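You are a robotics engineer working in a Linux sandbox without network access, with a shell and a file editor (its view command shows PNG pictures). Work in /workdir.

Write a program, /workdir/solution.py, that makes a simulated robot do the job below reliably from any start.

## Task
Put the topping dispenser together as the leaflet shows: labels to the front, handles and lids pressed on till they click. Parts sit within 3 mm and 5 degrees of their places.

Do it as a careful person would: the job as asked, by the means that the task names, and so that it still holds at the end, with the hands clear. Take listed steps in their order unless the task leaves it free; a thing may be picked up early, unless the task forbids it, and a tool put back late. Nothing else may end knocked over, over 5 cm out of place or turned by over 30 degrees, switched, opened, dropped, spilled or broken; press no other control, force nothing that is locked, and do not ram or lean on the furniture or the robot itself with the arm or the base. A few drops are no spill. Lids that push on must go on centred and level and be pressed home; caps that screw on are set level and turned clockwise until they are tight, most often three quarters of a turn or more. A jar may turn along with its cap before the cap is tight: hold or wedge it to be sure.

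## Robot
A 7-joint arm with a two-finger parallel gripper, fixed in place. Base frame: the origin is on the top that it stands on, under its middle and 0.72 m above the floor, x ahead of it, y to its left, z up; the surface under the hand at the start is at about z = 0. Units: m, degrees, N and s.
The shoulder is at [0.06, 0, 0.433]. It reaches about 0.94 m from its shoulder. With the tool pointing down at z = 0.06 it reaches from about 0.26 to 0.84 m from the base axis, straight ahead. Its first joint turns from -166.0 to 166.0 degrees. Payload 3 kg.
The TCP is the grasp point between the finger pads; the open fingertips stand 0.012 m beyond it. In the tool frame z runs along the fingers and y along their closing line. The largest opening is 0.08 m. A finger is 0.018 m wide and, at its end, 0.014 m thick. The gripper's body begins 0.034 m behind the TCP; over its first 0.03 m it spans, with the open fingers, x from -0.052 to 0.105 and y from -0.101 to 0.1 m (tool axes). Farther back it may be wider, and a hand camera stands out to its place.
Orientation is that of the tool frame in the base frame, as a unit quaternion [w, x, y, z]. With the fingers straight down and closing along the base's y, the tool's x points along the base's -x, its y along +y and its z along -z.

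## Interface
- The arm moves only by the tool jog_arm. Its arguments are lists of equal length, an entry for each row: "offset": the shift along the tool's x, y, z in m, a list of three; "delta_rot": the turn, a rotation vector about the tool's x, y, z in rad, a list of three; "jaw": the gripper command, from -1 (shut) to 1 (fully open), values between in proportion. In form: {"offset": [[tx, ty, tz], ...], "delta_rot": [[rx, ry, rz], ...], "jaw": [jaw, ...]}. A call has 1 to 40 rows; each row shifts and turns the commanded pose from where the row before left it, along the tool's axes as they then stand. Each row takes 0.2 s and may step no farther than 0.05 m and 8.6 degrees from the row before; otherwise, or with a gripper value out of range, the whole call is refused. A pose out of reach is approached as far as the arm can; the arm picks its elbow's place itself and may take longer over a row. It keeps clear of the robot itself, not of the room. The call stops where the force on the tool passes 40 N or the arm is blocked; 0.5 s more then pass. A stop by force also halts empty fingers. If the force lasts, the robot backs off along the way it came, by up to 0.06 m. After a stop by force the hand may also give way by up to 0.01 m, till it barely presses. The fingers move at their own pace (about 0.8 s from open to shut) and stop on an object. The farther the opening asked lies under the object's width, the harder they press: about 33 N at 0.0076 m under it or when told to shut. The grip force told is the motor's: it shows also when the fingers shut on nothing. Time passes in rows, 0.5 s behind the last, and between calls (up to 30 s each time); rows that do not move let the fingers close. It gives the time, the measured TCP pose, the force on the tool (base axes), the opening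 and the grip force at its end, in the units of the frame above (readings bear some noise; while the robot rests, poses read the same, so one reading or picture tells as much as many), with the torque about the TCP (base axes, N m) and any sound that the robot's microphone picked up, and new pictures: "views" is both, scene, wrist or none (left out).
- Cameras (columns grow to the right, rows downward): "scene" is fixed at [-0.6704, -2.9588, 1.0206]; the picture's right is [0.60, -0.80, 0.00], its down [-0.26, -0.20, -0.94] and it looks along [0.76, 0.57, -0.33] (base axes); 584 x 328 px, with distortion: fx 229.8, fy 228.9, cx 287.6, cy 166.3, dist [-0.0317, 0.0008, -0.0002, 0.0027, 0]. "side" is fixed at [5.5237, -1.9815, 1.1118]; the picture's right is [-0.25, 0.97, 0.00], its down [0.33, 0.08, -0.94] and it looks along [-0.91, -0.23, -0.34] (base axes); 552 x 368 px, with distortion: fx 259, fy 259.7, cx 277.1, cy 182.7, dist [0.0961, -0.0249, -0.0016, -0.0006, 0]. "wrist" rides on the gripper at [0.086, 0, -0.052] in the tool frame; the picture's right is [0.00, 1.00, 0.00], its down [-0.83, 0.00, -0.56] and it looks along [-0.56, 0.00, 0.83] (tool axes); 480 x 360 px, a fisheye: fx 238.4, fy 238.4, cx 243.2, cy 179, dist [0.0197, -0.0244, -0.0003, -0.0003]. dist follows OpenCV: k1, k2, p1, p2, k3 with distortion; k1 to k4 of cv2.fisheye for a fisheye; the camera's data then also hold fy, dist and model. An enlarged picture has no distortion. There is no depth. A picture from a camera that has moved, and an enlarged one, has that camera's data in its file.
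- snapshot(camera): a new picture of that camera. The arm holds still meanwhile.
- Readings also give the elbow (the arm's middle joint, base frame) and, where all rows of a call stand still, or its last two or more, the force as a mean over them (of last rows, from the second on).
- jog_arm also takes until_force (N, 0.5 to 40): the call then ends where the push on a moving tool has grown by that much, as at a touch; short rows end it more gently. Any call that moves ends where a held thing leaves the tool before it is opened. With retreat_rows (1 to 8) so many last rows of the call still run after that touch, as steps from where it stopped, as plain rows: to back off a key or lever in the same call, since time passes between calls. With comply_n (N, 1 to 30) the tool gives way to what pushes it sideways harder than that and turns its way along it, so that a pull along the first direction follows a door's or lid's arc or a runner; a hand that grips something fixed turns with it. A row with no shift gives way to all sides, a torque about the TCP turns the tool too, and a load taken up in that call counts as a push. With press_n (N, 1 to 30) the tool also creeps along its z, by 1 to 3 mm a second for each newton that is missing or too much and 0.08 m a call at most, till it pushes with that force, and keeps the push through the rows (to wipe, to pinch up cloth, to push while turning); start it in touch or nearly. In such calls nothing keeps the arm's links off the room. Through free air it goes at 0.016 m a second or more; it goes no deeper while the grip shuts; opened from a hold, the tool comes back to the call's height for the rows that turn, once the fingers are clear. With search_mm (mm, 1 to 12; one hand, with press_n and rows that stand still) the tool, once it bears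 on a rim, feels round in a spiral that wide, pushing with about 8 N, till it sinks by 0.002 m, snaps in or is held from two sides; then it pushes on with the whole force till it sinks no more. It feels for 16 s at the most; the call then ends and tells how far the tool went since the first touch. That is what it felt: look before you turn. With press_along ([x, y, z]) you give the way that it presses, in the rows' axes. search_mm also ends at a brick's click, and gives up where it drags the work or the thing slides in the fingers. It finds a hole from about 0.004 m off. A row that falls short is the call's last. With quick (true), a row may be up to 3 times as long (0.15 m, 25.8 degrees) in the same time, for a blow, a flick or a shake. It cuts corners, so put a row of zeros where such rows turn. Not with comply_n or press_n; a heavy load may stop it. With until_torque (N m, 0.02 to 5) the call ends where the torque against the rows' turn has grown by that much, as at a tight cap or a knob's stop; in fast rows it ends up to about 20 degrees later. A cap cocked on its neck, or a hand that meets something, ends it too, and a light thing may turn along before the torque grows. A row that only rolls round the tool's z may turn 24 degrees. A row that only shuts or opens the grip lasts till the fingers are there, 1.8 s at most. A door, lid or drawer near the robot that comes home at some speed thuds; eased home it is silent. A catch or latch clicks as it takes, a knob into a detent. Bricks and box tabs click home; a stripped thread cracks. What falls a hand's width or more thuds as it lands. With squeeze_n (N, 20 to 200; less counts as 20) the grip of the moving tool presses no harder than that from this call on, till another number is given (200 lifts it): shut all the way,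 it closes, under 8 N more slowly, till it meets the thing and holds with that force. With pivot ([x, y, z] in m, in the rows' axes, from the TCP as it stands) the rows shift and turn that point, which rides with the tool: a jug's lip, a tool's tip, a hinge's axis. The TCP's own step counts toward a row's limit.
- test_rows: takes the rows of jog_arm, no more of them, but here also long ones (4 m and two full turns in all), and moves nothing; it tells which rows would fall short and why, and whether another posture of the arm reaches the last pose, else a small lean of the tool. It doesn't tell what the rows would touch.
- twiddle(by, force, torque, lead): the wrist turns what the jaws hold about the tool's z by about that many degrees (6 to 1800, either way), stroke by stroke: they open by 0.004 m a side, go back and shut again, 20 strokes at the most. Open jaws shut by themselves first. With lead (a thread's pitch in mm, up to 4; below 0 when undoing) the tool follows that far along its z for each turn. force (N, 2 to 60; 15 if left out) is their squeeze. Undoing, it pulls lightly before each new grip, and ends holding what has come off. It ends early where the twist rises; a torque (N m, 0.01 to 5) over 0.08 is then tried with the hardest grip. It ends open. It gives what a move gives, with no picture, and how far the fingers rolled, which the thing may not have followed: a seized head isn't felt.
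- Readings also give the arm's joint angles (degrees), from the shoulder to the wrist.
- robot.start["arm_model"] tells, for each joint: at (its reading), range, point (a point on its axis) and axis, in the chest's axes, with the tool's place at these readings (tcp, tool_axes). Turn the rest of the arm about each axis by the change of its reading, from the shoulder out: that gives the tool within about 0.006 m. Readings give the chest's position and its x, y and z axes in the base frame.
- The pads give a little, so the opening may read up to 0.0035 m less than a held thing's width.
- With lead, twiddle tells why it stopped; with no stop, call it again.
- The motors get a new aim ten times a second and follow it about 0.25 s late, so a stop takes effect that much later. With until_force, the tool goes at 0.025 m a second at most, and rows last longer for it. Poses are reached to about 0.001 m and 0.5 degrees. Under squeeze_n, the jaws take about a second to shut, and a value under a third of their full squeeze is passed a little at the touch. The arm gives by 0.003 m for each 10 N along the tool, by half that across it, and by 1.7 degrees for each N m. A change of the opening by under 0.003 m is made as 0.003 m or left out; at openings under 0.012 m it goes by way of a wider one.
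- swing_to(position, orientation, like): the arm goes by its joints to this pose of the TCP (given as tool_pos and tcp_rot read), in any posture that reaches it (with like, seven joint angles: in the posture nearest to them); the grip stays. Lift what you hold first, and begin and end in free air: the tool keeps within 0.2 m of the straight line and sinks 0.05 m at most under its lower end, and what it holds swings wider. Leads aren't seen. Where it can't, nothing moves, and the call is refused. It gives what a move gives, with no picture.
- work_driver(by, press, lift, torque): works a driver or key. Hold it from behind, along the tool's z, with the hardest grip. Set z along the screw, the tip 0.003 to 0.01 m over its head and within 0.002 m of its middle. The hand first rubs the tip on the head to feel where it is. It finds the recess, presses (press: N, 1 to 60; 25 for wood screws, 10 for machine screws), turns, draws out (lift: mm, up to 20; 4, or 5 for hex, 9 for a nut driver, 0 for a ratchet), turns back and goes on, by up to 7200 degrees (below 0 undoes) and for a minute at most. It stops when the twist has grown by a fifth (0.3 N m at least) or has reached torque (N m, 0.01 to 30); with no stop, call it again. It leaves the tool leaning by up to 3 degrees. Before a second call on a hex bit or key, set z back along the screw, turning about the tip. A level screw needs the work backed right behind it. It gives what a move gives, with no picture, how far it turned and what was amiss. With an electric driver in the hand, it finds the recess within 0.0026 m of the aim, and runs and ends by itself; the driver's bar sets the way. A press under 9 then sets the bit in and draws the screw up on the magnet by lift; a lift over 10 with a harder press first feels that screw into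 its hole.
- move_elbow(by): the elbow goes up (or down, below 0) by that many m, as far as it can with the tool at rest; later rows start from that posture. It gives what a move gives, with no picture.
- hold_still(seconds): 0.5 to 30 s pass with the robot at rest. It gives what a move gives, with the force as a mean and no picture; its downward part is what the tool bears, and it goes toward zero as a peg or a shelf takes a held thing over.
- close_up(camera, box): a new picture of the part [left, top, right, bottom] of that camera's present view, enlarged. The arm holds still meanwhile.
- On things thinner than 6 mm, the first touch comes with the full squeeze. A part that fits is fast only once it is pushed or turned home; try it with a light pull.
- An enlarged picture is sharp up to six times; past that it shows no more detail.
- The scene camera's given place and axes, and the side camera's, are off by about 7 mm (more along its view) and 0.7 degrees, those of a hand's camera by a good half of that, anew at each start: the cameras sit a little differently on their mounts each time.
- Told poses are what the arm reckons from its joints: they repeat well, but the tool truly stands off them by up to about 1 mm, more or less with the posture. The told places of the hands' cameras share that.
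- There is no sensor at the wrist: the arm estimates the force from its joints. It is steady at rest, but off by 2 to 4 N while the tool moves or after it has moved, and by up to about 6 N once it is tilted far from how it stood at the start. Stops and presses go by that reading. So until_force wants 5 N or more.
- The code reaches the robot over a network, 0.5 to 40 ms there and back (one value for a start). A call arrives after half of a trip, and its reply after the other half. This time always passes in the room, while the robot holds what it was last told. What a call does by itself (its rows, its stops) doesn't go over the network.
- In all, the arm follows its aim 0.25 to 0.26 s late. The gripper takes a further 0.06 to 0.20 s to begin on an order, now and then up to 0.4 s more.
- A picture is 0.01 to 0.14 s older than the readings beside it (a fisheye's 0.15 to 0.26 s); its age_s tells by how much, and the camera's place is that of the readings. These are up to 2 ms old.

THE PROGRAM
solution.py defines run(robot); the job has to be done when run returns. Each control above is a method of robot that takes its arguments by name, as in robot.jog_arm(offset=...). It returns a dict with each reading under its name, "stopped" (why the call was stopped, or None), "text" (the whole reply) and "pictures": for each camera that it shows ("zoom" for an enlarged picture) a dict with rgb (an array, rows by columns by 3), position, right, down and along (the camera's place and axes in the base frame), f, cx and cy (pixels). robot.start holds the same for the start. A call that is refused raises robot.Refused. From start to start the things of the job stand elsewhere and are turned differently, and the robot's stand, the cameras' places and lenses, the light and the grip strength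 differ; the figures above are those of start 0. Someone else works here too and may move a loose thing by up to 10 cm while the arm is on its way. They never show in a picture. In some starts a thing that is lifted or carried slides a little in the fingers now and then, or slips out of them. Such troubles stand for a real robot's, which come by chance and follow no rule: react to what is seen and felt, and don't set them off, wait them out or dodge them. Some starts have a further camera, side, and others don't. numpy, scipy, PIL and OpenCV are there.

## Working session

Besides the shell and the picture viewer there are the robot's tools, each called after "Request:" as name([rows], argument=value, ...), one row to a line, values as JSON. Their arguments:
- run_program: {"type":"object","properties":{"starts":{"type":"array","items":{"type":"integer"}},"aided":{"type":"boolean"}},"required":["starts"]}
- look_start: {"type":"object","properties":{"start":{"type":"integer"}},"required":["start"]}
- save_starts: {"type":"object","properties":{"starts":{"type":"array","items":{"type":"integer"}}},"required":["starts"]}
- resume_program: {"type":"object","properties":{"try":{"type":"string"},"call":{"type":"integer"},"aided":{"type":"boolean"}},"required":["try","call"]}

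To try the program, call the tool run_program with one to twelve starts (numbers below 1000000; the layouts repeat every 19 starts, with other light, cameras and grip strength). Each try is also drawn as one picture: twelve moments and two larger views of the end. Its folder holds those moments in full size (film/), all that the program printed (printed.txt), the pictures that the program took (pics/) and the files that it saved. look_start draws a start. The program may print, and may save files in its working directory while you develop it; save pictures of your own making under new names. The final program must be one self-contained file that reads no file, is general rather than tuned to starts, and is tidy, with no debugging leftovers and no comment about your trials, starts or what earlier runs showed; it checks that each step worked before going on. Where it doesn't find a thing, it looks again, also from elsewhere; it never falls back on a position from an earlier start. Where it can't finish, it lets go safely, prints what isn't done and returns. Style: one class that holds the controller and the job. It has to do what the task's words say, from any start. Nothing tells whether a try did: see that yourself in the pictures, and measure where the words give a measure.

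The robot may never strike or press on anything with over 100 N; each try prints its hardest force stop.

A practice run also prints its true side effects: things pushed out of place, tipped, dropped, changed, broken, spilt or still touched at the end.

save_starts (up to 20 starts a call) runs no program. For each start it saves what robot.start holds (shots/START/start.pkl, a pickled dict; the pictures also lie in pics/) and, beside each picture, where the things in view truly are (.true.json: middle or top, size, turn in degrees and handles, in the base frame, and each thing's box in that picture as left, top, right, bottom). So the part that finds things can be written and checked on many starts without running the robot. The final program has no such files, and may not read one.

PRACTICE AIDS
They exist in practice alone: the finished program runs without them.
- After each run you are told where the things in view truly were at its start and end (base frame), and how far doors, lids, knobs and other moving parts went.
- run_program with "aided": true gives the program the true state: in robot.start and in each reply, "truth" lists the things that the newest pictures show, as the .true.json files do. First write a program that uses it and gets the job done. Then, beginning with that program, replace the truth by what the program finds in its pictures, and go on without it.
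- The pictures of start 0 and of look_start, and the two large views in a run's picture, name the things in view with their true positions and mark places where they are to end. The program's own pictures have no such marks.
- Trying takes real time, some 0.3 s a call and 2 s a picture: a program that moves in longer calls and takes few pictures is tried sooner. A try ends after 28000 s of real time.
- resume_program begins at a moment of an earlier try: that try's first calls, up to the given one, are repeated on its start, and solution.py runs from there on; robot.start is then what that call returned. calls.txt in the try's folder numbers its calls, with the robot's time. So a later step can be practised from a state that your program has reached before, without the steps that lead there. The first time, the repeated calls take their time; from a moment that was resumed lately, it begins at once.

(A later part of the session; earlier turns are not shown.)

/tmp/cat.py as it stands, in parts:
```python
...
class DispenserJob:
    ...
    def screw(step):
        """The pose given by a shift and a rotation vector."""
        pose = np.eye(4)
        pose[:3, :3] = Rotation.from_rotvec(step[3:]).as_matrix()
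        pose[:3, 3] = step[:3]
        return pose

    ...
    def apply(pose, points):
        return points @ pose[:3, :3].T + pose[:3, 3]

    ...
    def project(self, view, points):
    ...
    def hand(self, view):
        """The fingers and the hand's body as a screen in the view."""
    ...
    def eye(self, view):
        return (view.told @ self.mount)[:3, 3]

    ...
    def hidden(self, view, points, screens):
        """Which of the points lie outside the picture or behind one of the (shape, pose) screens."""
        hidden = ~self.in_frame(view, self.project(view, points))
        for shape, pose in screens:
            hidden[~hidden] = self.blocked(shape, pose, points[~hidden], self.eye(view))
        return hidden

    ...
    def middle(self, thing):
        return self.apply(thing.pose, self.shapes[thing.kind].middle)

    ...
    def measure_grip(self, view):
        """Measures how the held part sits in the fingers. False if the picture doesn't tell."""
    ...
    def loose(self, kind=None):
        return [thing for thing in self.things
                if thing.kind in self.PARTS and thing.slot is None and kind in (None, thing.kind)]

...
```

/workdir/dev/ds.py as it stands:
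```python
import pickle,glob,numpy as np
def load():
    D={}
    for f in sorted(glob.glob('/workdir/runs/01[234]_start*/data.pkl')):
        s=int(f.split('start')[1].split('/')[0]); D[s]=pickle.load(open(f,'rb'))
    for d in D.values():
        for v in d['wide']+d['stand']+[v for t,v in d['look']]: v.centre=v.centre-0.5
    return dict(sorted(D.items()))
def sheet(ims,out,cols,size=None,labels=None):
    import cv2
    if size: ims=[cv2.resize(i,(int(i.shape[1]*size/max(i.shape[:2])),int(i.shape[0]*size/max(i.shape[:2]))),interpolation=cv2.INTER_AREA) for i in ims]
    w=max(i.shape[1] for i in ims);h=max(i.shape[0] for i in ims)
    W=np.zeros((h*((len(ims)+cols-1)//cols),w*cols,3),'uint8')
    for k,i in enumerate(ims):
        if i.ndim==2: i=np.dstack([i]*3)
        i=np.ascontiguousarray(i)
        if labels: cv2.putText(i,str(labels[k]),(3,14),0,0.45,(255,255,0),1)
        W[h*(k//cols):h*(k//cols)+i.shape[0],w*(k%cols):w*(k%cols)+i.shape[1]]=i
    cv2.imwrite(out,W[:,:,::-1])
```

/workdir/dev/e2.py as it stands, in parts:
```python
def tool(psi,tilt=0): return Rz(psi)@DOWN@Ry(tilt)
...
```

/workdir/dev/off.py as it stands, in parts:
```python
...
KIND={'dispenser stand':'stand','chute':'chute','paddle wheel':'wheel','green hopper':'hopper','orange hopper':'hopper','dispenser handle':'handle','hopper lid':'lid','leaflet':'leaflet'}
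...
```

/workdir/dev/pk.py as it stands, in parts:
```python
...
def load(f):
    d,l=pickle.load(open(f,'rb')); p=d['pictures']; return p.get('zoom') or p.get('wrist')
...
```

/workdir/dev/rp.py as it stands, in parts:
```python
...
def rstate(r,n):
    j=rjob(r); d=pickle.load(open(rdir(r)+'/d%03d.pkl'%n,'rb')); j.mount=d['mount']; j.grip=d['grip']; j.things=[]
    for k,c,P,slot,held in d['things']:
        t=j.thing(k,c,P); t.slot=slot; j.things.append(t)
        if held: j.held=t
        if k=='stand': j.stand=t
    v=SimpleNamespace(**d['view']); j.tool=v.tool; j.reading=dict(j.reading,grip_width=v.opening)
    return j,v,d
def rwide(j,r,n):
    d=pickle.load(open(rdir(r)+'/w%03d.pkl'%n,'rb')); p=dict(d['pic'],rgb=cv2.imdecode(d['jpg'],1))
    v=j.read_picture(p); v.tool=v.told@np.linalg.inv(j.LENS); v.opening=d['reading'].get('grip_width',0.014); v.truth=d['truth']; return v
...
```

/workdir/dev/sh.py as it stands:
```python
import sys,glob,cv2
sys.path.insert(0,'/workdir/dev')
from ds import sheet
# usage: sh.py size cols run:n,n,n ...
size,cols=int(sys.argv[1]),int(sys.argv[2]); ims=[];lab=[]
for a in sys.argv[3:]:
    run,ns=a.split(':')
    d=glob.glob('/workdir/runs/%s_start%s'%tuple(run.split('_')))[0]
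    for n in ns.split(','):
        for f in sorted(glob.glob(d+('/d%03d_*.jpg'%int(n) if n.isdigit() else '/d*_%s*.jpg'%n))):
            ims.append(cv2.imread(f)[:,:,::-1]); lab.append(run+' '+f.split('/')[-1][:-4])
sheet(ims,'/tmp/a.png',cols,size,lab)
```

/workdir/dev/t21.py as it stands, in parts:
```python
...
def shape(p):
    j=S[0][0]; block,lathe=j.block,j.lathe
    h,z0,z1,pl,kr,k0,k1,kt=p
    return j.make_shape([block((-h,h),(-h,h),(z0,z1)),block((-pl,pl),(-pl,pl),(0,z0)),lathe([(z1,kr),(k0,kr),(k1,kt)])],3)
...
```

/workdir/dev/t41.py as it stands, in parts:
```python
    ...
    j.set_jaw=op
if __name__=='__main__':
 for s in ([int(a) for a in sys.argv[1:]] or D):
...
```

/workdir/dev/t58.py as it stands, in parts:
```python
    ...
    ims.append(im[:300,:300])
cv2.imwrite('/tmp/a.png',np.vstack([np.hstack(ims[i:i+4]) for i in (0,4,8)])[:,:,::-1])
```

```bash
cd /workdir/dev; export OMP_NUM_THREADS=1; python3 -c "import mujoco" 2>&1 | tail -1; cat > top.py <<'E'
from rp import *
ims=[]
for r in sys.argv[1:]:
    j,_,d=rstate(r,13); views=[rwide(j,r,n) for n in range(1,7)]
    xs,ys=np.arange(-0.3,1.1,0.003),np.arange(1.0,-0.8,-0.003); cells=np.dstack([*np.meshgrid(xs,ys),np.zeros((len(ys),len(xs)))])
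    best=np.full(cells.shape[:2],9.); out=np.zeros(cells.shape,np.uint8)
    for v in views[1:]:
        px=j.project(v,cells); ok=~j.hidden(v,cells.reshape(-1,3),j.hand(v)).reshape(best.shape)
        dist=np.linalg.norm(cells-j.eye(v),axis=2); m=ok&(dist<best); best[m]=dist[m]
        out[m]=cv2.remap(v.rgb,px[...,0].astype('f'),px[...,1].astype('f'),1)[m]
    P=lambda p:(int((p[0]+0.3)/0.003),int((1.0-p[1])/0.003))
    j.table+=[j.middle(t)[:2] for t in j.loose()]+list(j.apply(j.stand.pose,j.shapes['stand'].corners)[:,:2])
    h=np.array(j.table)[ConvexHull(j.table).vertices]; cv2.polylines(out,[np.array([P(p) for p in h])],True,(255,255,0))
    cv2.circle(out,P((0.06,0)),int(0.2/0.003),(255,0,255)); cv2.circle(out,P((0.06,0)),int(0.75/0.003),(255,0,255))
    cv2.putText(out,r,(5,15),0,0.5,(255,255,0)); ims.append(out)
cv2.imwrite('/tmp/a.png',np.hstack(ims)[:,:,::-1])
E
python3 top.py 034_39 034_49 034_46
```

```text
Traceback (most recent call last):
  File "/workdir/dev/top.py", line 13, in <module>
    h=np.array(j.table)[ConvexHull(j.table).vertices]; cv2.polylines(out,[np.array([P(p) for p in h])],True,(255,255,0))
                        ^^^^^^^^^^
NameError: name 'ConvexHull' is not defined
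```

View /tmp/a.png

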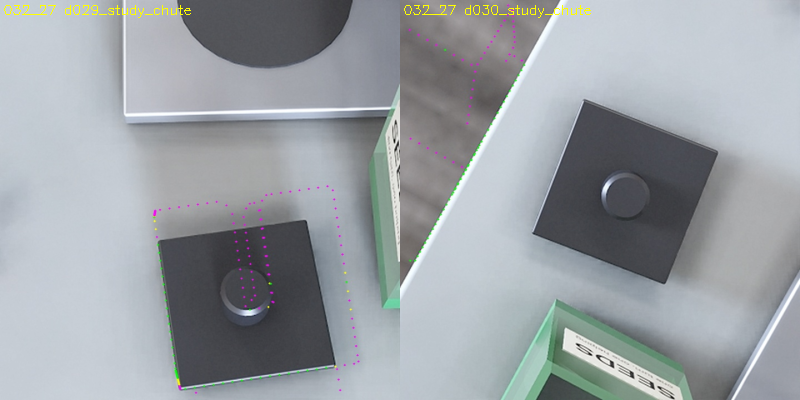

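```bash
cd /workdir/dev; export OMP_NUM_THREADS=1; python3 -c "import mujoco; print(mujoco.__version__)" 2>&1 | tail -1; sed -i '1a from scipy.spatial import ConvexHull' top.py; python3 top.py 034_39 034_49 034_46
```

```text
3.10.0
```

View /tmp/a.png

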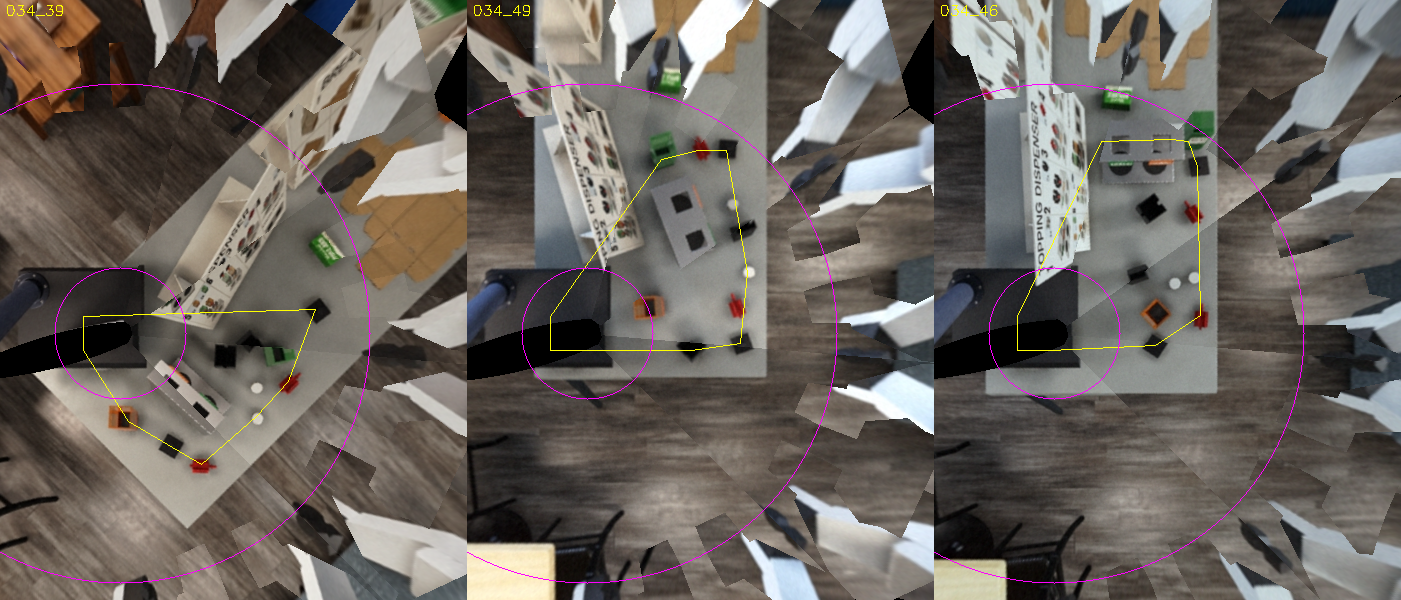

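```bash
cd /workdir; grep -v " pic wide\|hop True" runs/034_start45/log.txt | awk '$2>=815 && $2<=1000' | cut -c6-175 | grep -v "^ *[0-9]*    pic" | head -70
```

```text
 816 press [1.69 -2.13 5.04]
 817 press [0.88 -1.38 7.91]
 818 press [1.84 -2.28 10.55]
 820   * snap None [1.61 -3.67 14.47]
 820 press [1.61 -3.67 14.47]
 826 seated lid 0.896 [0.1 -0.2 0.7 -0.1 -0.2 -0.2] T[-1.00 0 -0.5] y0.3 t0 rel[49.40 3.30 252.00] -180
 826 cramped ()
 826 PLAN lid 0 lid fit 0 20.31 [0.376 54.93 0.264 98.38 0 0]
 834 look lid 0.866 [0.4 -1.20 0.6 0 0 -0.1] T[-0.2 -1.10 0.3] y-0.4 t0
 844 look lid 0.806 [0.3 -0.5 0.3 0 0 0.1] T[0 -1.50 -0.1] y-0.3 t0
 846 width 0.0168 [0.66 -1.23 -0.82]
 848 creep (55 [4.00 4.00 4.00 4.00 4.00 8.00 13.00 18.00 23.00 23.00 25.00 29.00 29.00 29.00])
 863 grip lid 0.67 [1.80 0.2 -0.6 -0.6 3.60 -1.20] 0.767 [-2.00 1.30 0.4 -0.5 -5.80 0.7] T[1.20 -1.60 0.9] y1.3 t0
 863 mate hopper 0.777 [1.00 1.90 -0.3 0 0 0.1] 0.777 [1.00 1.90 -0.3 0 0 0.1] T[-0.1 -1.30 -1.00] y0.4 t0
 870 unsettled [0.5 0.6 0.8 0.2 0.1 0] [48.00 -13.40 8.40 160.40 -6.60 31.80 -92.30]
 870 grip lid 0.704 [-0.3 0 -0 -0.2 -0.4 0.1] 0.777 [-3.20 0.6 -3.40 -0.8 -2.40 0] T[-0.8 -1.60 -0.1] y-0.7 t6
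 870 mate hopper 0.757 [-0.1 0.3 0.2 0 0 0] 0.757 [-0.1 0.3 0.2 0 0 0] T[0.1 -1.30 -0.8] y0.4 t0
 878   * None stopped in row 4: the force on the tool changed by as much as was asked; the commanded pos [0.8 -1.60 -0.2]
 878 push 7.03 [-0.9 0.3 7.00 -0.1 0.5 -0.2] [0.8 -1.60 -0.2] T[-3.30 -0.4 2.30] y-0.8 t8 rel[-51.70 7.40 256.00] -179
 881 grip lid 0.704 [0.1 0.1 -0.4 0 -0.5 -0] 0.687 [-2.60 -1.40 7.20 0.5 8.20 -1.50] T[-3.90 -0.3 3.30] y-0.4 t8
 881 mate hopper 0.674 [0.3 -0.1 0.1 0 0 0.5] 0.676 [0.3 -0.1 0 0 0 0.5] T[-0 -1.60 -0.8] y-0.1 t0
 890   * None stopped in row 4: the force on the tool changed by as much as was asked; the commanded pos [1.80 -1.60 -0.1]
 890 push 7.33 [-1.20 -0.3 7.30 0 0.3 0.2] [1.80 -1.60 -0.1] T[-4.10 -0.3 2.70] y-0.9 t8 rel[-51.70 7.40 256.00] -178
 892 grip lid 0.685 [-0.2 -0.2 0.4 0.1 0.3 0.1] 0.769 [0.7 -0 3.50 0.9 7.20 -0.7] T[-3.00 -0.2 2.20] y-0.4 t8
 892 mate hopper 0.678 [-0.2 -0.4 -0.2 0 0 0.3] 0.678 [-0.2 -0.4 -0.2 0 0 0.3] T[-0.4 -1.30 -1.00] y0.2 t0
 901   * None stopped in row 4: the force on the tool changed by as much as was asked; the commanded pos [0.9 -0.4 -1.80]
 901 push 6.59 [-0.3 0.6 6.60 0.1 0.2 -0.2] [0.9 -0.4 -1.80] T[-3.70 -0.1 -0.3] y-0.0 t2 rel[-50.70 7.60 258.00] -179
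 904 grip lid 0.729 [0.4 0.1 0.1 0.2 1.00 0.2] 0.732 [-0.6 -0.4 1.30 0.3 1.50 0.2] T[-3.70 -0.2 -0.3] y0.3 t2
 904 mate hopper 0.724 [-0.1 0.2 -0.2 0 0 -0.2] 0.724 [-0.1 0.1 -0.2 0 0 -0.2] T[-0.2 -1.20 -1.20] y0.0 t0
 911 unsettled [0.8 0.1 0.8 -0.1 0 -0.2] [49.90 -12.20 4.50 159.60 1.10 32.40 -100.70]
 912   * None stopped in row 4: the force on the tool changed by as much as was asked; the commanded pos [1.60 -2.40 0.1]
 912 push 7.21 [-0.6 -0.2 7.20 -0 0 -0.2] [1.60 -2.40 0.1] T[-4.30 -0.6 0.2] y-0.2 t1 rel[-51.70 7.40 258.00] -179
 915 ERROR lid 0 the lid doesn't go in
 920 grip lid 0.742 [-0.2 0.1 -0.3 0.1 -0.3 0.4] 0.757 [-0.2 0.1 -0.3 0.1 -0.2 0.4] T[-4.40 -1.10 0.3] y-0.6 t1
 920 creep (57 [33.00 31.00 29.00 29.00 25.00 23.00 21.00 16.00 12.00 7.00 4.00 4.00 4.00 4.00 5.00])
 931   * None stopped in row 12: the arm was blocked (forearm on something outside); the commanded pose  [-0.7 -1.10 -0.7]
 931 ERROR lid 0 the arm was stopped
 936 HANGING lid 0.0168 2
 974 study lid 0.888
 974 found lid black 0.922 [0.471 -0.057 0.012] T[0.1 0.2 -0.5] y0.3 t0
 974 cramped ()
 974 PLAN lid 0 lid fit 0 20.31 [0.376 54.63 0.264 159.38 0 -0]
 982 look lid 0.885 [-0.3 -0.6 -0.1 0 0 0.1] T[-0.2 -0.4 -0.6] y0.4 t0
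 988 look lid 0.766 [-0.2 -0.3 0.2 0 0 -0] T[-0.4 -0.8 -0.1] y0.4 t0
 990 width 0.0168 [1.91 -1.57 1.03]
 992 creep (57 [4.00 4.00 4.00 4.00 4.00 7.00 12.00 16.00 21.00 23.00 27.00 29.00 29.00 29.00 29.00])
```

```bash
cd /workdir/dev; export OMP_NUM_THREADS=1; grep "pic [0-9]" ../runs/034_start45/log.txt | awk '$2>=860 && $2<=885' | tr '\n' ' '; ls ../runs/034_start45/d0[5-7]*align_lid* | xargs -n1 basename | tr '\n' ' '; cat ../src/d_shapes.py | sed -n 1,119p | grep -n "lid" ; cat ../src/e_fit.py
```

```text
1292  863    pic 72 1302  870    pic 73 1325  881    pic 74 d067_align_lid.jpg d068_align_lid.jpg d072_align_lid.jpg d073_align_lid.jpg d074_align_lid.jpg d075_align_lid.jpg d076_align_lid.jpg 10:        """Corners of a round solid with the profile [(place along the axis, radius), ...]."""
23:    def make_shape(solids, spacing, inner=1.0):
24:        """Faces and edge samples of a union of convex solids whose corners are given in mm.
28:        hulls = [ConvexHull(corners * MM) for corners in solids]
45:        corners = np.vstack(solids) * MM
72:        lid = [block((-27.75, 27.75), (-27.75, 27.75), (6.4, 10.1)), lathe([(10.1, 9.2), (23.9, 9.2), (25.3, 7.2)]),
83:                "lid": self.make_shape(lid, 3, 0.25), "handle": handle}
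115:            solids = [np.array([[x, side * (gap + y), z] for x in (-9.5, 9.5) for y, z in outline])
117:            solids += [self.block(*box) for box in self.hand_boxes(0)[6:8]]
118:            view.hand = [(self.make_shape(solids, 100), view.tool)]

    # ------------------------------------------------------------ model fitting

    def eye(self, view):
        return (view.told @ self.mount)[:3, 3]

    @staticmethod
    def in_frame(view, pixels, border=3):
        inside = ((pixels > border) & (pixels < np.array(view.rgb.shape[1::-1]) - border - 1)).all(-1)
        return inside if view.dist is None else inside & (np.linalg.norm(pixels - view.centre, axis=-1) < 1.1 * view.f)

    @staticmethod
    def sample(image, pixels):
        flat = np.asarray(pixels, np.float32).reshape(len(pixels), -1, 2)
        values = cv2.remap(image, flat, None, cv2.INTER_LINEAR, borderMode=cv2.BORDER_REPLICATE)
        return values.reshape(pixels.shape[:-1] + image.shape[2:])

    @staticmethod
    def tones(view):
        """The picture, smoothed and with its dark tones lifted."""
        if not hasattr(view, "tones"):
            view.tones = cv2.GaussianBlur((view.rgb.astype(np.float32) / 255 + 0.02) ** 0.7, (0, 0), 0.8)
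        return view.tones

    def hidden(self, view, points, screens):
        """Which of the points lie outside the picture or behind one of the (shape, pose) screens."""
        hidden = ~self.in_frame(view, self.project(view, points))
        for shape, pose in screens:
            hidden[~hidden] = self.blocked(shape, pose, points[~hidden], self.eye(view))
        return hidden

    def edges(self, view, shape, pose, screens=()):
        """The edge samples in view: their indices, their normals in the picture and their weights."""
        eye = self.apply(np.linalg.inv(pose), self.eye(view))
        rays = eye - shape.points
        rays /= np.linalg.norm(rays, axis=1, keepdims=True)
        facing = np.einsum("nkj,nj->nk", shape.normals, rays)
        outline = (facing > 0).sum(1) == 1
        crease = (facing > 0.1).all(1) & (np.prod(shape.normals, 1).sum(1) < 0.85)
        index = np.flatnonzero(outline | crease)
        index = index[~self.hidden(view, self.apply(pose, shape.points[index]), [(shape, pose), *screens])]
        ends = [self.project(view, self.apply(pose, shape.points[index] + way * shape.tangents[index]))
                for way in (-MM / 2, MM / 2)]
        along = ends[1] - ends[0]
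        scale = np.linalg.norm(along, axis=1) + 1e-9
        weights = shape.lengths[index] / MM * scale * np.where(outline[index], 1, 0.5)
        if shape.inner < 1:
            beside = shape.points[index] + 0.4 * MM * shape.normals[index].sum(1)
            weights[self.blocked(shape, np.eye(4), 3 * beside - 2 * eye, eye)] *= shape.inner
        return index, along[:, ::-1] * [1, -1] / scale[:, None], weights

    def in_sight(self, shape, pose, views, screens):
        """The share of the shape's edges in the views that the screens leave to be seen."""
        free, seen = (sum(self.edges(view, shape, pose, [*some, *self.hand(view)])[2].sum() for view in views)
                      for some in ([], screens))
        return seen / max(free, 1e-9)

    def find_edges(self, view, pixels, normals, reach):
        """For each pixel, how far along its normal the picture has an edge, and how clear that is."""
        steps = np.arange(-np.ceil(1.5 * reach) - 2, np.ceil(1.5 * reach) + 3)
        line = pixels[:, None] + steps[:, None] * normals[:, None]
        side = (normals[:, ::-1] * [1, -1])[:, None]
        profile = sum(self.sample(self.tones(view), line + way * side) for way in (-2, 0, 2)) / 3
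        slope = np.linalg.norm(profile[:, 2:] - profile[:, :-2], axis=2)
        before, middle, after = slope[:, :-2], slope[:, 1:-1], slope[:, 2:]
        places = steps[2:-2] + 0.5 * (before - after) / np.minimum(before - 2 * middle + after, -1e-9)
        clarity = np.where((middle >= before) & (middle > after), middle ** 2 / (middle ** 2 + 0.04 ** 2), 0)
        best = np.argmax(clarity * middle ** 0.25 * np.exp(-0.5 * np.minimum((places / reach) ** 2, 50)), 1)
        rows = np.arange(len(pixels))
        return np.where(clarity[rows, best] > 0, places[rows, best], 0), clarity[rows, best]

    def fit(self, shape, pose, views, spread, screens=(), reach=(8, 5, 3, 2, 1.5, 1.5), axes=None,
            mount_spread=None, start=None):
        """Fits the pose to the edges in the views; returns it and the share of its edges that agree.

        spread tells how far it may shift (mm) and turn (degrees) about its middle in the given axes.
        With mount_spread, the camera's place on the hand is fitted too.
        """
        frame = self.shift(*self.apply(pose, shape.middle))
        frame[:3, :3] = np.eye(3) if axes is None else axes[:3, :3]
        local, mount = np.linalg.solve(frame, pose), self.mount
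        units = np.tile(np.repeat([MM, np.radians(1)], 3), 2)
        spread = np.r_[spread, np.zeros(6) if mount_spread is None else mount_spread] * units
        free = np.flatnonzero(spread)

        def place(state):
            self.mount = mount @ self.screw(state[6:])
            return frame @ self.screw(state[:6]) @ local

        def pixels(state, view, index):
            return self.project(view, self.apply(place(state), shape.points[index]))

        state, agree, total = np.zeros(12), 0.0, 0.0
        if start is not None:
            state[free] = self.between(frame, start @ np.linalg.inv(local))[free]
        for width in reach:
            slopes, misses, weights, agree, total = [], [], [], 0.0, 0.0
            for view in views:
                index, normals, weight = self.edges(view, shape, place(state), [*screens, *self.hand(view)])
                if len(index) == 0:
                    continue
                base = pixels(state, view, index)
                miss, clarity = self.find_edges(view, base, normals, width)
                slopes.append(np.stack([((pixels(state + 1e-5 * np.eye(12)[k], view, index) - base) * normals).sum(1)
                                        for k in free], 1) / 1e-5)
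                misses.append(miss)
                pixel = np.linalg.norm(frame[:3, 3] - self.eye(view)) / view.f / MM
                weights.append(weight * clarity * (0.1 if mount_spread is None else min(1, 300 * pixel ** 2 / weight.sum())))
                agree += weight @ (clarity / (1 + (miss / 1.4) ** 4))
                total += weight.sum()
            if not slopes:
                break
            slope, miss, weight = np.vstack(slopes), np.concatenate(misses), np.concatenate(weights)
            step = np.zeros(len(free))
            for _ in range(4):
                robust = weight / (1 + ((miss - slope @ step) / (0.4 * width)) ** 2) ** 2 / (0.4 * width) ** 2
                step = np.linalg.solve(slope.T * robust @ slope + np.diag(spread[free] ** -2.0),
                                       slope.T * robust @ miss - state[free] / spread[free] ** 2)
            state[free] += step
        return place(state), agree / max(total, 1e-9)
```

```bash
cd /workdir/dev; python3 sh.py 620 2 034_45:72,73
```

```text
(no output)
```

View /tmp/a.png

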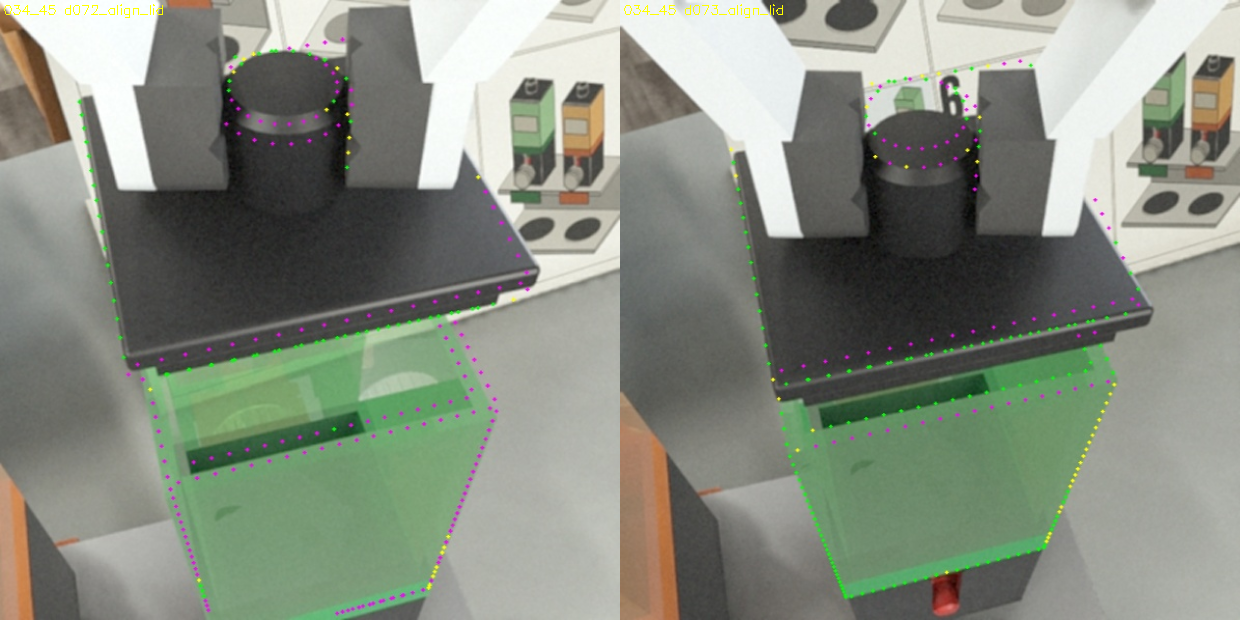

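```bash
cd /workdir/dev; cat > pushes.py <<'E'
import glob,re,sys,collections
c=collections.defaultdict(list)
for f in sorted(sum((glob.glob('/workdir/runs/%s_start*/log.txt'%r) for r in sys.argv[1:]),[])):
    r=f.split('/')[-2].replace('_start','_'); kind=None; n=0
    for l in open(f):
        w=l.split()
        if len(w)>3 and w[2]=='PLAN':
            if n: c[kind].append((n,r))
            kind=w[5]; n=0
        if len(w)>3 and w[2]=='push': n+=1
    if n: c[kind].append((n,r))
for k,v in c.items(): print(k,len(v),[x for x in v if x[0]>1])
E
python3 pushes.py 028 029 030 031 032 034; grep -h "grip lid" ../runs/034_start*/log.txt | cut -c11-140 | awk '{print}' | head -30
```

```text
chute 73 [(2, '032_20'), (2, '034_41')]
wheel 85 [(4, '030_29'), (4, '030_29'), (4, '030_29'), (4, '030_29'), (4, '030_29'), (4, '030_29'), (4, '030_29'), (4, '030_29'), (4, '030_29'), (4, '030_29'), (4, '030_29'), (4, '030_29'), (4, '030_29'), (3, '030_29'), (4, '030_29'), (4, '030_29'), (3, '030_29'), (4, '030_29'), (4, '030_29'), (3, '030_29'), (4, '030_29'), (2, '030_29')]
handle 58 [(2, '029_2'), (3, '032_21'), (2, '032_23'), (2, '034_38'), (2, '034_47')]
hopper 50 [(2, '029_1')]
lid 50 [(3, '034_42'), (4, '034_45')]
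grip lid 0.586 [-0.5 -0.4 2.10 -1.60 -1.90 3.80] 0.834 [-3.60 -0.7 7.40 -0.8 -0.1 4.00] T[-1.20 2.00 5.10] y-0.1 t1
grip lid 0.898 [0.1 -0 -0.1 0.2 0 0] 0.898 [0.1 -0 -0.1 0.2 0 0] T[-0.3 0.8 -1.00] y0.2 t1
grip lid 0.733 [3.10 -0.2 0.7 -0.1 3.50 -0.4] 0.781 [2.20 -0.1 0.4 -0.4 0.4 -0.1] T[-1.60 1.80 -0.1] y0.0 t0
grip lid 0.784 [-0.2 -0 0.1 -0.2 0 -0] 0.788 [-0.2 -0 0.1 -0.2 0.1 -0] T[-1.80 1.40 -0.4] y0.2 t0
grip lid 0.713 [1.30 -0.9 0.7 -0.3 -0.6 -0.3] 0.714 [1.30 -0.9 0.7 -0.3 -0.6 -0.3] T[-1.80 -2.90 -0] y0.3 t0
grip lid 0.69 [0.1 0.1 0.1 0.2 -0 0.2] 0.71 [-0.1 0.2 0.4 -0 0.1 -0] T[-1.10 -2.40 -0] y-0.7 t1
grip lid 0.765 [1.20 -0.7 -0.1 -0.4 -0.3 -0.4] 0.75 [-3.00 0 -3.70 -1.80 -8.60 0.4] T[-1.20 -1.70 -0.3] y0.3 t0
grip lid 0.781 [0.3 0 0 -0.2 -0.1 0.1] 0.783 [0.2 0 0 -0.2 -0.1 0.1] T[-1.60 -1.90 -0] y-0.0 t1
grip lid 0.821 [-0.7 0 -0.6 0.4 -0.3 0.2] 0.824 [-0.7 0 -0.6 0.4 -0.3 0.2] T[-0.3 0.9 0.9] y-0.3 t0
grip lid 0.852 [0.2 0.1 -0.1 -0.1 -0.1 -0.1] 0.856 [0.2 0.1 -0.1 -0.2 -0.1 -0.1] T[-0.1 0.1 1.10] y-0.3 t1
grip lid 0.885 [0.1 -0.3 -1.00 0.3 0.6 0.1] 0.886 [0.1 -0.3 -0.9 0.5 0.6 0.2] T[-0.4 0.9 0.3] y0.5 t0
grip lid 0.893 [0.1 0.1 0.2 0.1 -0 0.1] 0.897 [0.1 0.1 0.2 0.2 -0 0.2] T[0.2 0.6 0.4] y-0.1 t1
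grip lid 0.828 [0 0.1 0.7 0.1 -0.3 -0] 0.838 [0 0.1 0.7 0.1 -0.4 -0] T[-0.4 0.5 -1.00] y-0.5 t0
grip lid 0.839 [-0.3 -0.1 0.4 0.1 -0.4 0.1] 0.841 [-0.3 -0.1 0.4 0.1 -0.4 0.1] T[-0.5 0.6 -1.00] y-0.6 t1
grip lid 0.83 [-0.2 -0 -0.2 -0 -0.5 -0] 0.844 [-1.80 -0.1 -0.1 0.9 2.10 0.8] T[-0.4 0.7 -0.7] y-0.2 t0
grip lid 0.721 [0.5 0.5 -0.4 0 0.3 0.1] 0.832 [-1.60 0.3 0.1 0.8 2.50 0.7] T[-0.6 0.6 -0.4] y0.3 t0
grip lid 0.816 [0.8 0.2 -0.3 0.1 1.10 -0.1] 0.821 [0.8 0.2 -0.3 0.1 1.20 -0] T[-0.2 2.00 -1.50] y-0.5 t1
grip lid 0.775 [0.1 -0.6 -0.1 0.1 -0.4 -0.3] 0.828 [2.80 -0.5 0.4 -0 0.5 -0.3] T[0.1 2.60 -0.3] y-0.8 t1
grip lid 0.871 [-0.3 0.8 0 -0.1 -0.5 0.1] 0.872 [-0.3 0.8 0 -0.1 -0.5 0.1] T[-2.00 0.1 -0.1] y-0.1 t0
grip lid 0.837 [-0.4 -0.3 -0.2 0.1 -0.2 -0] 0.838 [-0.4 -0.3 -0.2 0.1 -0.2 0] T[-1.50 0.3 0.2] y0.3 t0
grip lid 0.816 [-0.4 0.5 -0.9 -0.3 -0.5 -0.3] 0.839 [-0.9 0.6 -0.6 0.8 -0 0.9] T[0 -0.2 -0.1] y0.2 t0
grip lid 0.804 [-0.5 0 1.00 -0 -0.4 1.00] 0.847 [-0.2 -0.1 0.7 0.8 -0 1.50] T[0.4 -0.3 -0.8] y-0.6 t1
grip lid 0.778 [-0.1 -0.4 0.5 -0.5 0.5 -0.2] 0.886 [1.50 0.5 0.7 -0.3 -0 -0.1] T[1.10 -0.2 -0.1] y0.0 t0
grip lid 0.891 [0.1 0.1 -0.3 0 0.1 0.1] 0.893 [0.1 0.1 -0.3 0 0.1 0.1] T[-0.6 0.5 -0.4] y-0.1 t0
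grip lid 0.802 [-1.70 0.8 -0.1 -0.5 -3.30 0.1] 0.812 [-1.40 0.7 -0.2 -0.2 -2.50 0] T[-0.8 -0 -0.7] y0.0 t1
grip lid 0.782 [-0.1 0.2 0.2 -0.3 -0 -0.1] 0.828 [0.9 -0.1 -0 0.2 2.80 -0.3] T[-0.8 0.4 -0.5] y-0.0 t4
grip lid 0.558 [2.60 -0.7 0.2 0.7 -0.2 -3.80] 0.865 [-0.9 0.8 7.10 0.2 1.00 -4.40] T[-1.70 -3.00 7.10] y0.4 t1
grip lid 0.879 [0.2 -0.1 0.2 0.4 -0.1 0.3] 0.879 [0.2 -0.1 0.2 0.4 -0.2 0.3] T[-1.40 -0.3 -0.2] y0.2 t1
grip lid 0.67 [1.80 0.2 -0.6 -0.6 3.60 -1.20] 0.767 [-2.00 1.30 0.4 -0.5 -5.80 0.7] T[1.20 -1.60 0.9] y1.3 t0
grip lid 0.704 [-0.3 0 -0 -0.2 -0.4 0.1] 0.777 [-3.20 0.6 -3.40 -0.8 -2.40 0] T[-0.8 -1.60 -0.1] y-0.7 t6
```

```bash
cd /workdir/dev; export OMP_NUM_THREADS=1; sed -n 1,100p ../src/d_shapes.py; cat > lids.py <<'E'
from rp import *
def cases(kind='lid',runs='029 030 031 032 034'):
    out=[]
    for rr in runs.split():
        for f in sorted(glob.glob('/workdir/runs/%s_start*/d*_align_%s.jpg'%(rr,kind))):
            out.append((f.split('/')[-2].replace('_start','_'),int(f.split('/')[-1][1:4])))
    return out
if __name__=='__main__':
    c=cases(); print(len(c)); ims=[]
    for r,n in c[::9][:12]:
        j,v,d=rstate(r,n); p=j.project(v,j.apply(d['items'][0][1],j.shapes['lid'].corners)); lo=np.maximum(p.min(0)-15,0).astype(int); hi=(p.max(0)+25).astype(int)
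        im=(255*(v.rgb[lo[1]:hi[1],lo[0]:hi[0]]/255.)**0.6).astype('uint8')[::-1,::-1,::-1]; ims.append(cv2.resize(im,(350,300),interpolation=cv2.INTER_CUBIC))
    cv2.imwrite('/tmp/a.png',np.vstack([np.hstack(ims[k:k+4]) for k in (0,4,8)]))
E
python3 lids.py
```

```text
    # ----------------------------------------------------------------- shapes

    @staticmethod
    def block(xs, ys, zs):
        return np.array(list(itertools.product(xs, ys, zs)), float)

    @staticmethod
    def lathe(profile, axis=2, sides=24, at=(0, 0, 0)):
        """Corners of a round solid with the profile [(place along the axis, radius), ...]."""
        angles = np.arange(sides) * 2 * np.pi / sides
        rings = np.array([[radius * np.cos(angle), radius * np.sin(angle), place]
                          for place, radius in profile for angle in angles])
        return np.roll(rings, axis + 1, 1) + at

    @classmethod
    def tube(cls, outer, inner, zs):
        """The four walls of a square tube."""
        walls = [cls.block(xs, (-outer, outer), zs) for xs in ((-outer, -inner), (inner, outer))]
        return walls + [cls.block((-inner, inner), ys, zs) for ys in ((-outer, -inner), (inner, outer))]

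    @staticmethod
    def make_shape(solids, spacing, inner=1.0):
        """Faces and edge samples of a union of convex solids whose corners are given in mm.

        inner is the trust in those edges that are seen against the shape itself.
        """
        hulls = [ConvexHull(corners * MM) for corners in solids]
        faces = [np.unique(hull.equations.round(7), axis=0) for hull in hulls]
        rows = []
        for hull in hulls:
            for facet, corner in np.argwhere(hull.neighbors > np.arange(hull.nsimplex)[:, None]):
                normals = hull.equations[[facet, hull.neighbors[facet, corner]], :3]
                a, b = hull.points[np.delete(hull.simplices[facet], corner)]
                length = np.linalg.norm(b - a)
                count = max(1, round(length / (spacing * MM)))
                if normals[0] @ normals[1] < 0.9999:
                    rows += [[*(a + (b - a) * (index + 0.5) / count), *((b - a) / length),
                              *normals.ravel(), length / count] for index in range(count)]
        rows = np.array(rows)
        for shares in ((1, 1), (1, -0.6), (-0.6, 1)):
            probes = rows[:, :3] + 0.1 * MM * (shares[0] * rows[:, 6:9] + shares[1] * rows[:, 9:12])
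            buried = [(probes @ face[:, :3].T + face[:, 3]).max(1) < -1e-6 for face in faces]
            rows = rows[~np.any(buried, 0)]
        corners = np.vstack(solids) * MM
        return SimpleNamespace(faces=faces, points=rows[:, :3], tangents=rows[:, 3:6],
                               normals=rows[:, 6:12].reshape(-1, 2, 3), lengths=rows[:, 12],
                               corners=corners[ConvexHull(corners).vertices], inner=inner,
                               middle=(corners.min(0) + corners.max(0)) / 2)

    def make_shapes(self):
        """The things, turned as in the finished dispenser, whose front is toward -y."""
        block, lathe, tube = self.block, self.lathe, self.tube
        plate = (97.3, 104.5)
        stand = [block((-105, 105), (-63, 63), (0.8, 8)), block((-105, 105), (55, 63), (8, 97.3)),
                 block((-105, 105), (-37.5, -19.8), plate), block((-105, 105), (25.1, 63), plate)]
        stand += [block(xs, (-19.8, 25.1), plate) for xs in ((-105, -72.5), (-27.5, 27.5), (72.5, 105))]
        stand += [block((x - 30, x + 30), (-39.7, -37.5), (82.3, 104.5)) for x in (-50, 50)]
        stand += [lathe([(8, 36), (9, 36)], sides=48, at=(x, -5, 0)) for x in (-50, 50)]
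        chute = tube(28, 25, (29, 49)) + [block(xs, (-28, 28), (49, 83.8)) for xs in ((-28, -25), (25, 28))]
        chute += [np.array([[sx * x, sy * y, z] for y in (25, 28) for x, z in
                            ((25, 49), (4.4, 49), (4.4, 80.8), (7.2, 83.8), (25, 83.8))])
                  for sx in (-1, 1) for sy in (-1, 1)]
        chute += [np.vstack([block((-22, 22), (-22, 22), (18, 28)), block((-16, 16), (-16, 16), [0])]),
                  block((-28, 28), (-28, 28), (28, 29))]
        vane = block((0, 20), (-15.6, 29.5), (-0.8, 0.8))
        wheel = [self.apply(self.turn("y", angle), vane) for angle in range(0, 360, 60)]
        wheel += [lathe(profile, 1, 16) for profile in (
            [(-39, 3), (-38, 4), (38, 4), (39, 3)], [(-26.1, 6.5), (-23.2, 6.5)], [(-15.6, 7), (29.5, 7)])]
        hopper = tube(28, 25, (11, 95)) + [block((-24.8, 24.8), (-24.8, 24.8), (0, 10)),
                                           block((-28, 28), (-28, 28), (10, 11))]
        lid = [block((-27.75, 27.75), (-27.75, 27.75), (6.4, 10.1)), lathe([(10.1, 9.2), (23.9, 9.2), (25.3, 7.2)]),
               np.vstack([block((-24.7, 24.7), (-24.7, 24.7), (1.5, 6.4)), block((-23.2, 23.2), (-23.2, 23.2), [0])])]
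        handle, core = (self.make_shape([lathe([(-9.9, 14), (-8, 16.1), (end, 16.1)], 1, 32)], 4) for end in (9.9, 7.7))
        bore = self.make_shape([lathe([(y - 0.1, radius), (y, radius)], 1, 16) for y, radius in ((9.9, 5.9), (8, 4.15))], 4)
        for key in ("points", "tangents", "normals", "lengths"):
            setattr(handle, key, np.concatenate([getattr(handle, key), getattr(bore, key)]))
        handle.faces = core.faces
        leaflet = [np.vstack([block((-210, 210), (-96, -94), [0]), block((-210, 210), (56, 58), [265])])]
        return {"leaflet": self.make_shape(leaflet, 10),
                "stand": self.make_shape(stand, 6), "chute": self.make_shape(chute, 3),
                "wheel": self.make_shape(wheel, 3, 0.4), "hopper": self.make_shape(hopper, 3),
                "lid": self.make_shape(lid, 3, 0.25), "handle": handle}

    def blocked(self, shape, pose, points, eye):
        """Which of the points the shape hides from the eye."""
        back = np.linalg.inv(pose)
        points, eye = self.apply(back, points), self.apply(back, eye)
        hidden = np.zeros(len(points), bool)
        for face in shape.faces:
            near = points @ face[:, :3].T + face[:, 3] + 0.05 * MM
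            far = face[:, :3] @ eye + face[:, 3] + 0.05 * MM
            share = near / np.where(near == far, 1e-12, near - far)
            enter = np.where(near > 0, np.where(far > 0, 2, share), 0).max(1)
            hidden |= enter < np.where(far > 0, share, 1).min(1, where=near <= 0, initial=1)
        return hidden

    @staticmethod
    def hand_boxes(opening):
        """The hand as boxes (x, y and z limits in mm, tool frame); the first six are its fingers."""
105
```

View /tmp/a.png

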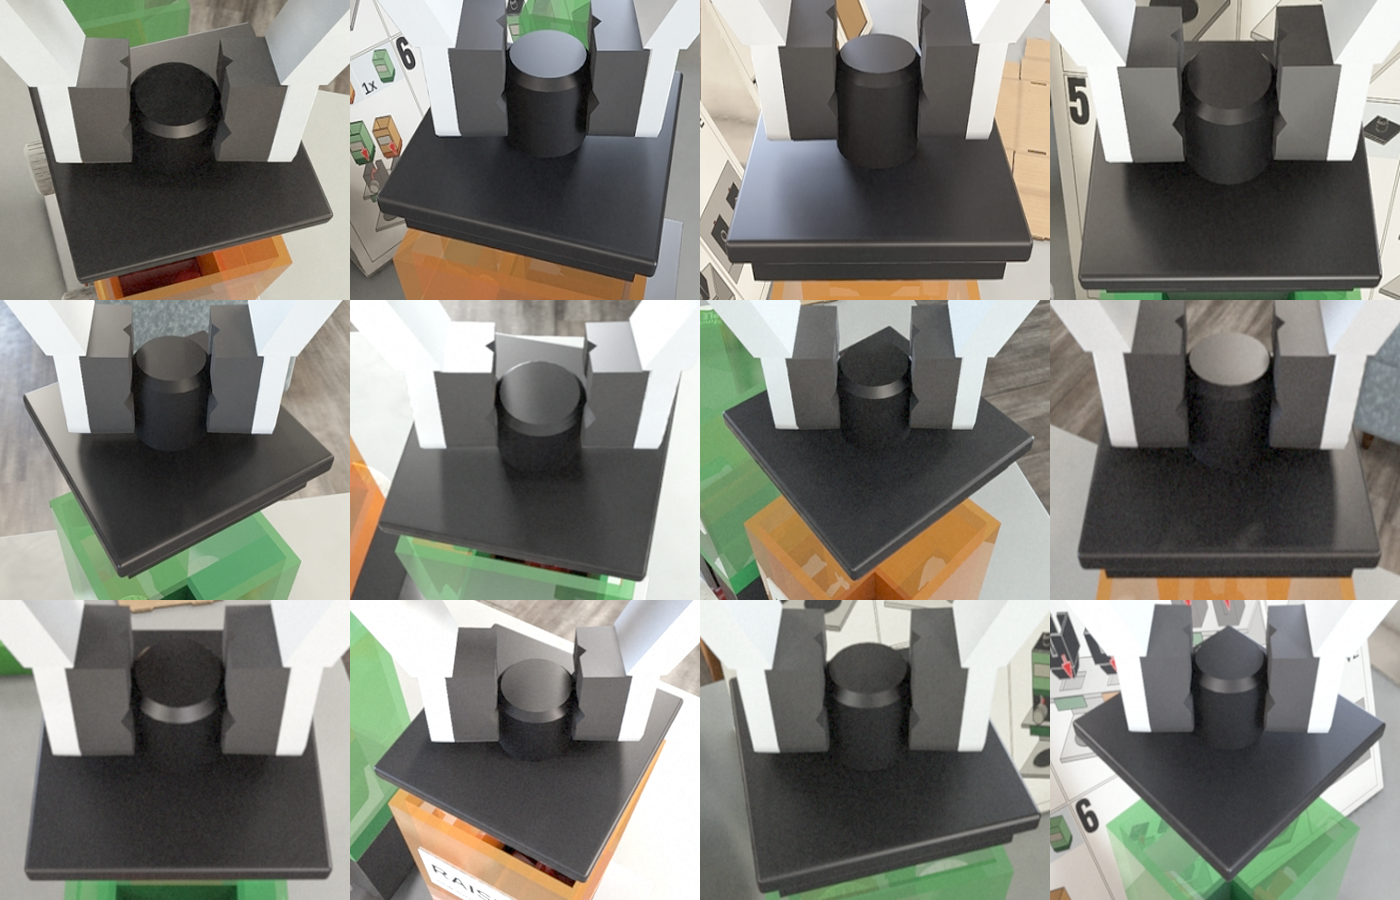

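```bash
cd /workdir/dev; export OMP_NUM_THREADS=1; cat off.py | head -20; cat > t61.py <<'E'
from lids import *
import os
kind=sys.argv[1]; part=int(sys.argv[2]); cs=cases(kind)[::int(os.environ.get('EV',1))][part::2]; rng=np.random.default_rng(1); res=[]
for r,n in cs:
    j,v,d=rstate(r,n); exec(os.environ.get('X',''))
    (k,pose),(mk,mp)=d['items']; S=j.shapes[kind]
    def near(k,c):
        ts=[t for t in d['truth'] if KIND.get(t['name'])==k]
        return min(ts,key=lambda t:np.linalg.norm(t['centre']-c)) if ts else None
    c=j.apply(pose,S.middle); t=near(kind,c)
    if t is None or np.linalg.norm(t['centre']-c)>0.02: continue
    g0=j.grip.copy(); out=[]
    for rep in range(2):
        j.grip=j.screw(rng.normal(size=6)*[.0015,.0005,.0015,0.005,0.04,0.02])@g0; j.measure_grip(v); P=j.tool@j.grip
        e=(j.apply(P,S.middle)-t['centre'])*1000; ax=P[2,1 if kind in('wheel','handle') else 2]
        out.append([*e,np.degrees(np.arccos(ax))-t['tilt'],j.last_agree])
    res.append((r,n,np.array(out)))
pickle.dump(res,open('/tmp/t61_%d.pkl'%part,'wb'))
E
cat > t61.sh <<'E'
export OMP_NUM_THREADS=1; python3 t61.py $1 0 & python3 t61.py $1 1; wait
python3 - <<'F'
import pickle,numpy as np
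res=sum((pickle.load(open('/tmp/t61_%d.pkl'%k,'rb')) for k in (0,1)),[]); a=np.array([x[2] for x in res])
dif=np.linalg.norm(a[:,0,:3]-a[:,1,:3],axis=1); e=np.linalg.norm(a[...,:2],axis=2); tl=np.abs(a[...,3])
print(len(a),'agree %.2f min %.2f'%(a[...,4].mean(),a[...,4].min()),'dif>1:',(dif>1).sum(),'xy rms %.2f >3: %d'%(np.sqrt((e**2).mean()),(e>3).sum()),'z rms %.2f'%a[...,2].std(),'tilt rms %.2f >2.5: %d'%(np.sqrt((tl**2).mean()),(tl>2.5).sum()))
print([(r,n) for (r,n,_),x,y in zip(res,dif,tl.max(1)) if x>1.5 or y>2.5])
F
E
time bash t61.sh lid
```

```text
import sys,glob,numpy as np,cv2,time
sys.path.insert(0,'/workdir/dev')
from ds import load,sheet
from types import SimpleNamespace
def source():
    return ''.join(open(f).read() for f in sorted(glob.glob('/workdir/src/*.py')))
NS={}
exec(compile(source(),'/tmp/cat.py','exec'),NS); open('/tmp/cat.py','w').write(source())
Job=NS['DispenserJob']; MM=0.001
Job.log=lambda self,*a:None
def job(d):
    return Job(SimpleNamespace(start=d['start']))
KIND={'dispenser stand':'stand','chute':'chute','paddle wheel':'wheel','green hopper':'hopper','orange hopper':'hopper','dispenser handle':'handle','hopper lid':'lid','leaflet':'leaflet'}
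def tpose(j,t):
    k=KIND[t['name']]
    return j.shift(t['centre'][0],t['centre'][1],0.018 if k=='wheel' else 0)@j.turn('z',t['yaw'])
def draw(j,v,items,scale=2,screens=(),gamma=0.7):
    im=cv2.resize((255*(v.rgb/255.)**gamma).astype('uint8'),None,fx=scale,fy=scale,interpolation=cv2.INTER_CUBIC)
    for shape,pose in items:
        idx,n,w=j.edges(v,shape,pose,[*screens,*j.hand(v)])
105 agree 0.83 min 0.68 dif>1: 16 xy rms 1.52 >3: 13 z rms 0.90 tilt rms 1.76 >2.5: 18
[('029_6', 72), ('032_19', 109), ('032_21', 87), ('034_40', 74), ('034_45', 67), ('034_45', 72), ('034_45', 74), ('034_45', 76), ('029_6', 73), ('031_33', 97), ('032_21', 88), ('034_40', 75), ('034_42', 75), ('034_44', 74), ('034_45', 68), ('034_45', 73), ('034_45', 75), ('034_45', 80)]
real	3m16.326s
user	6m6.373s
sys	0m0.949s
```

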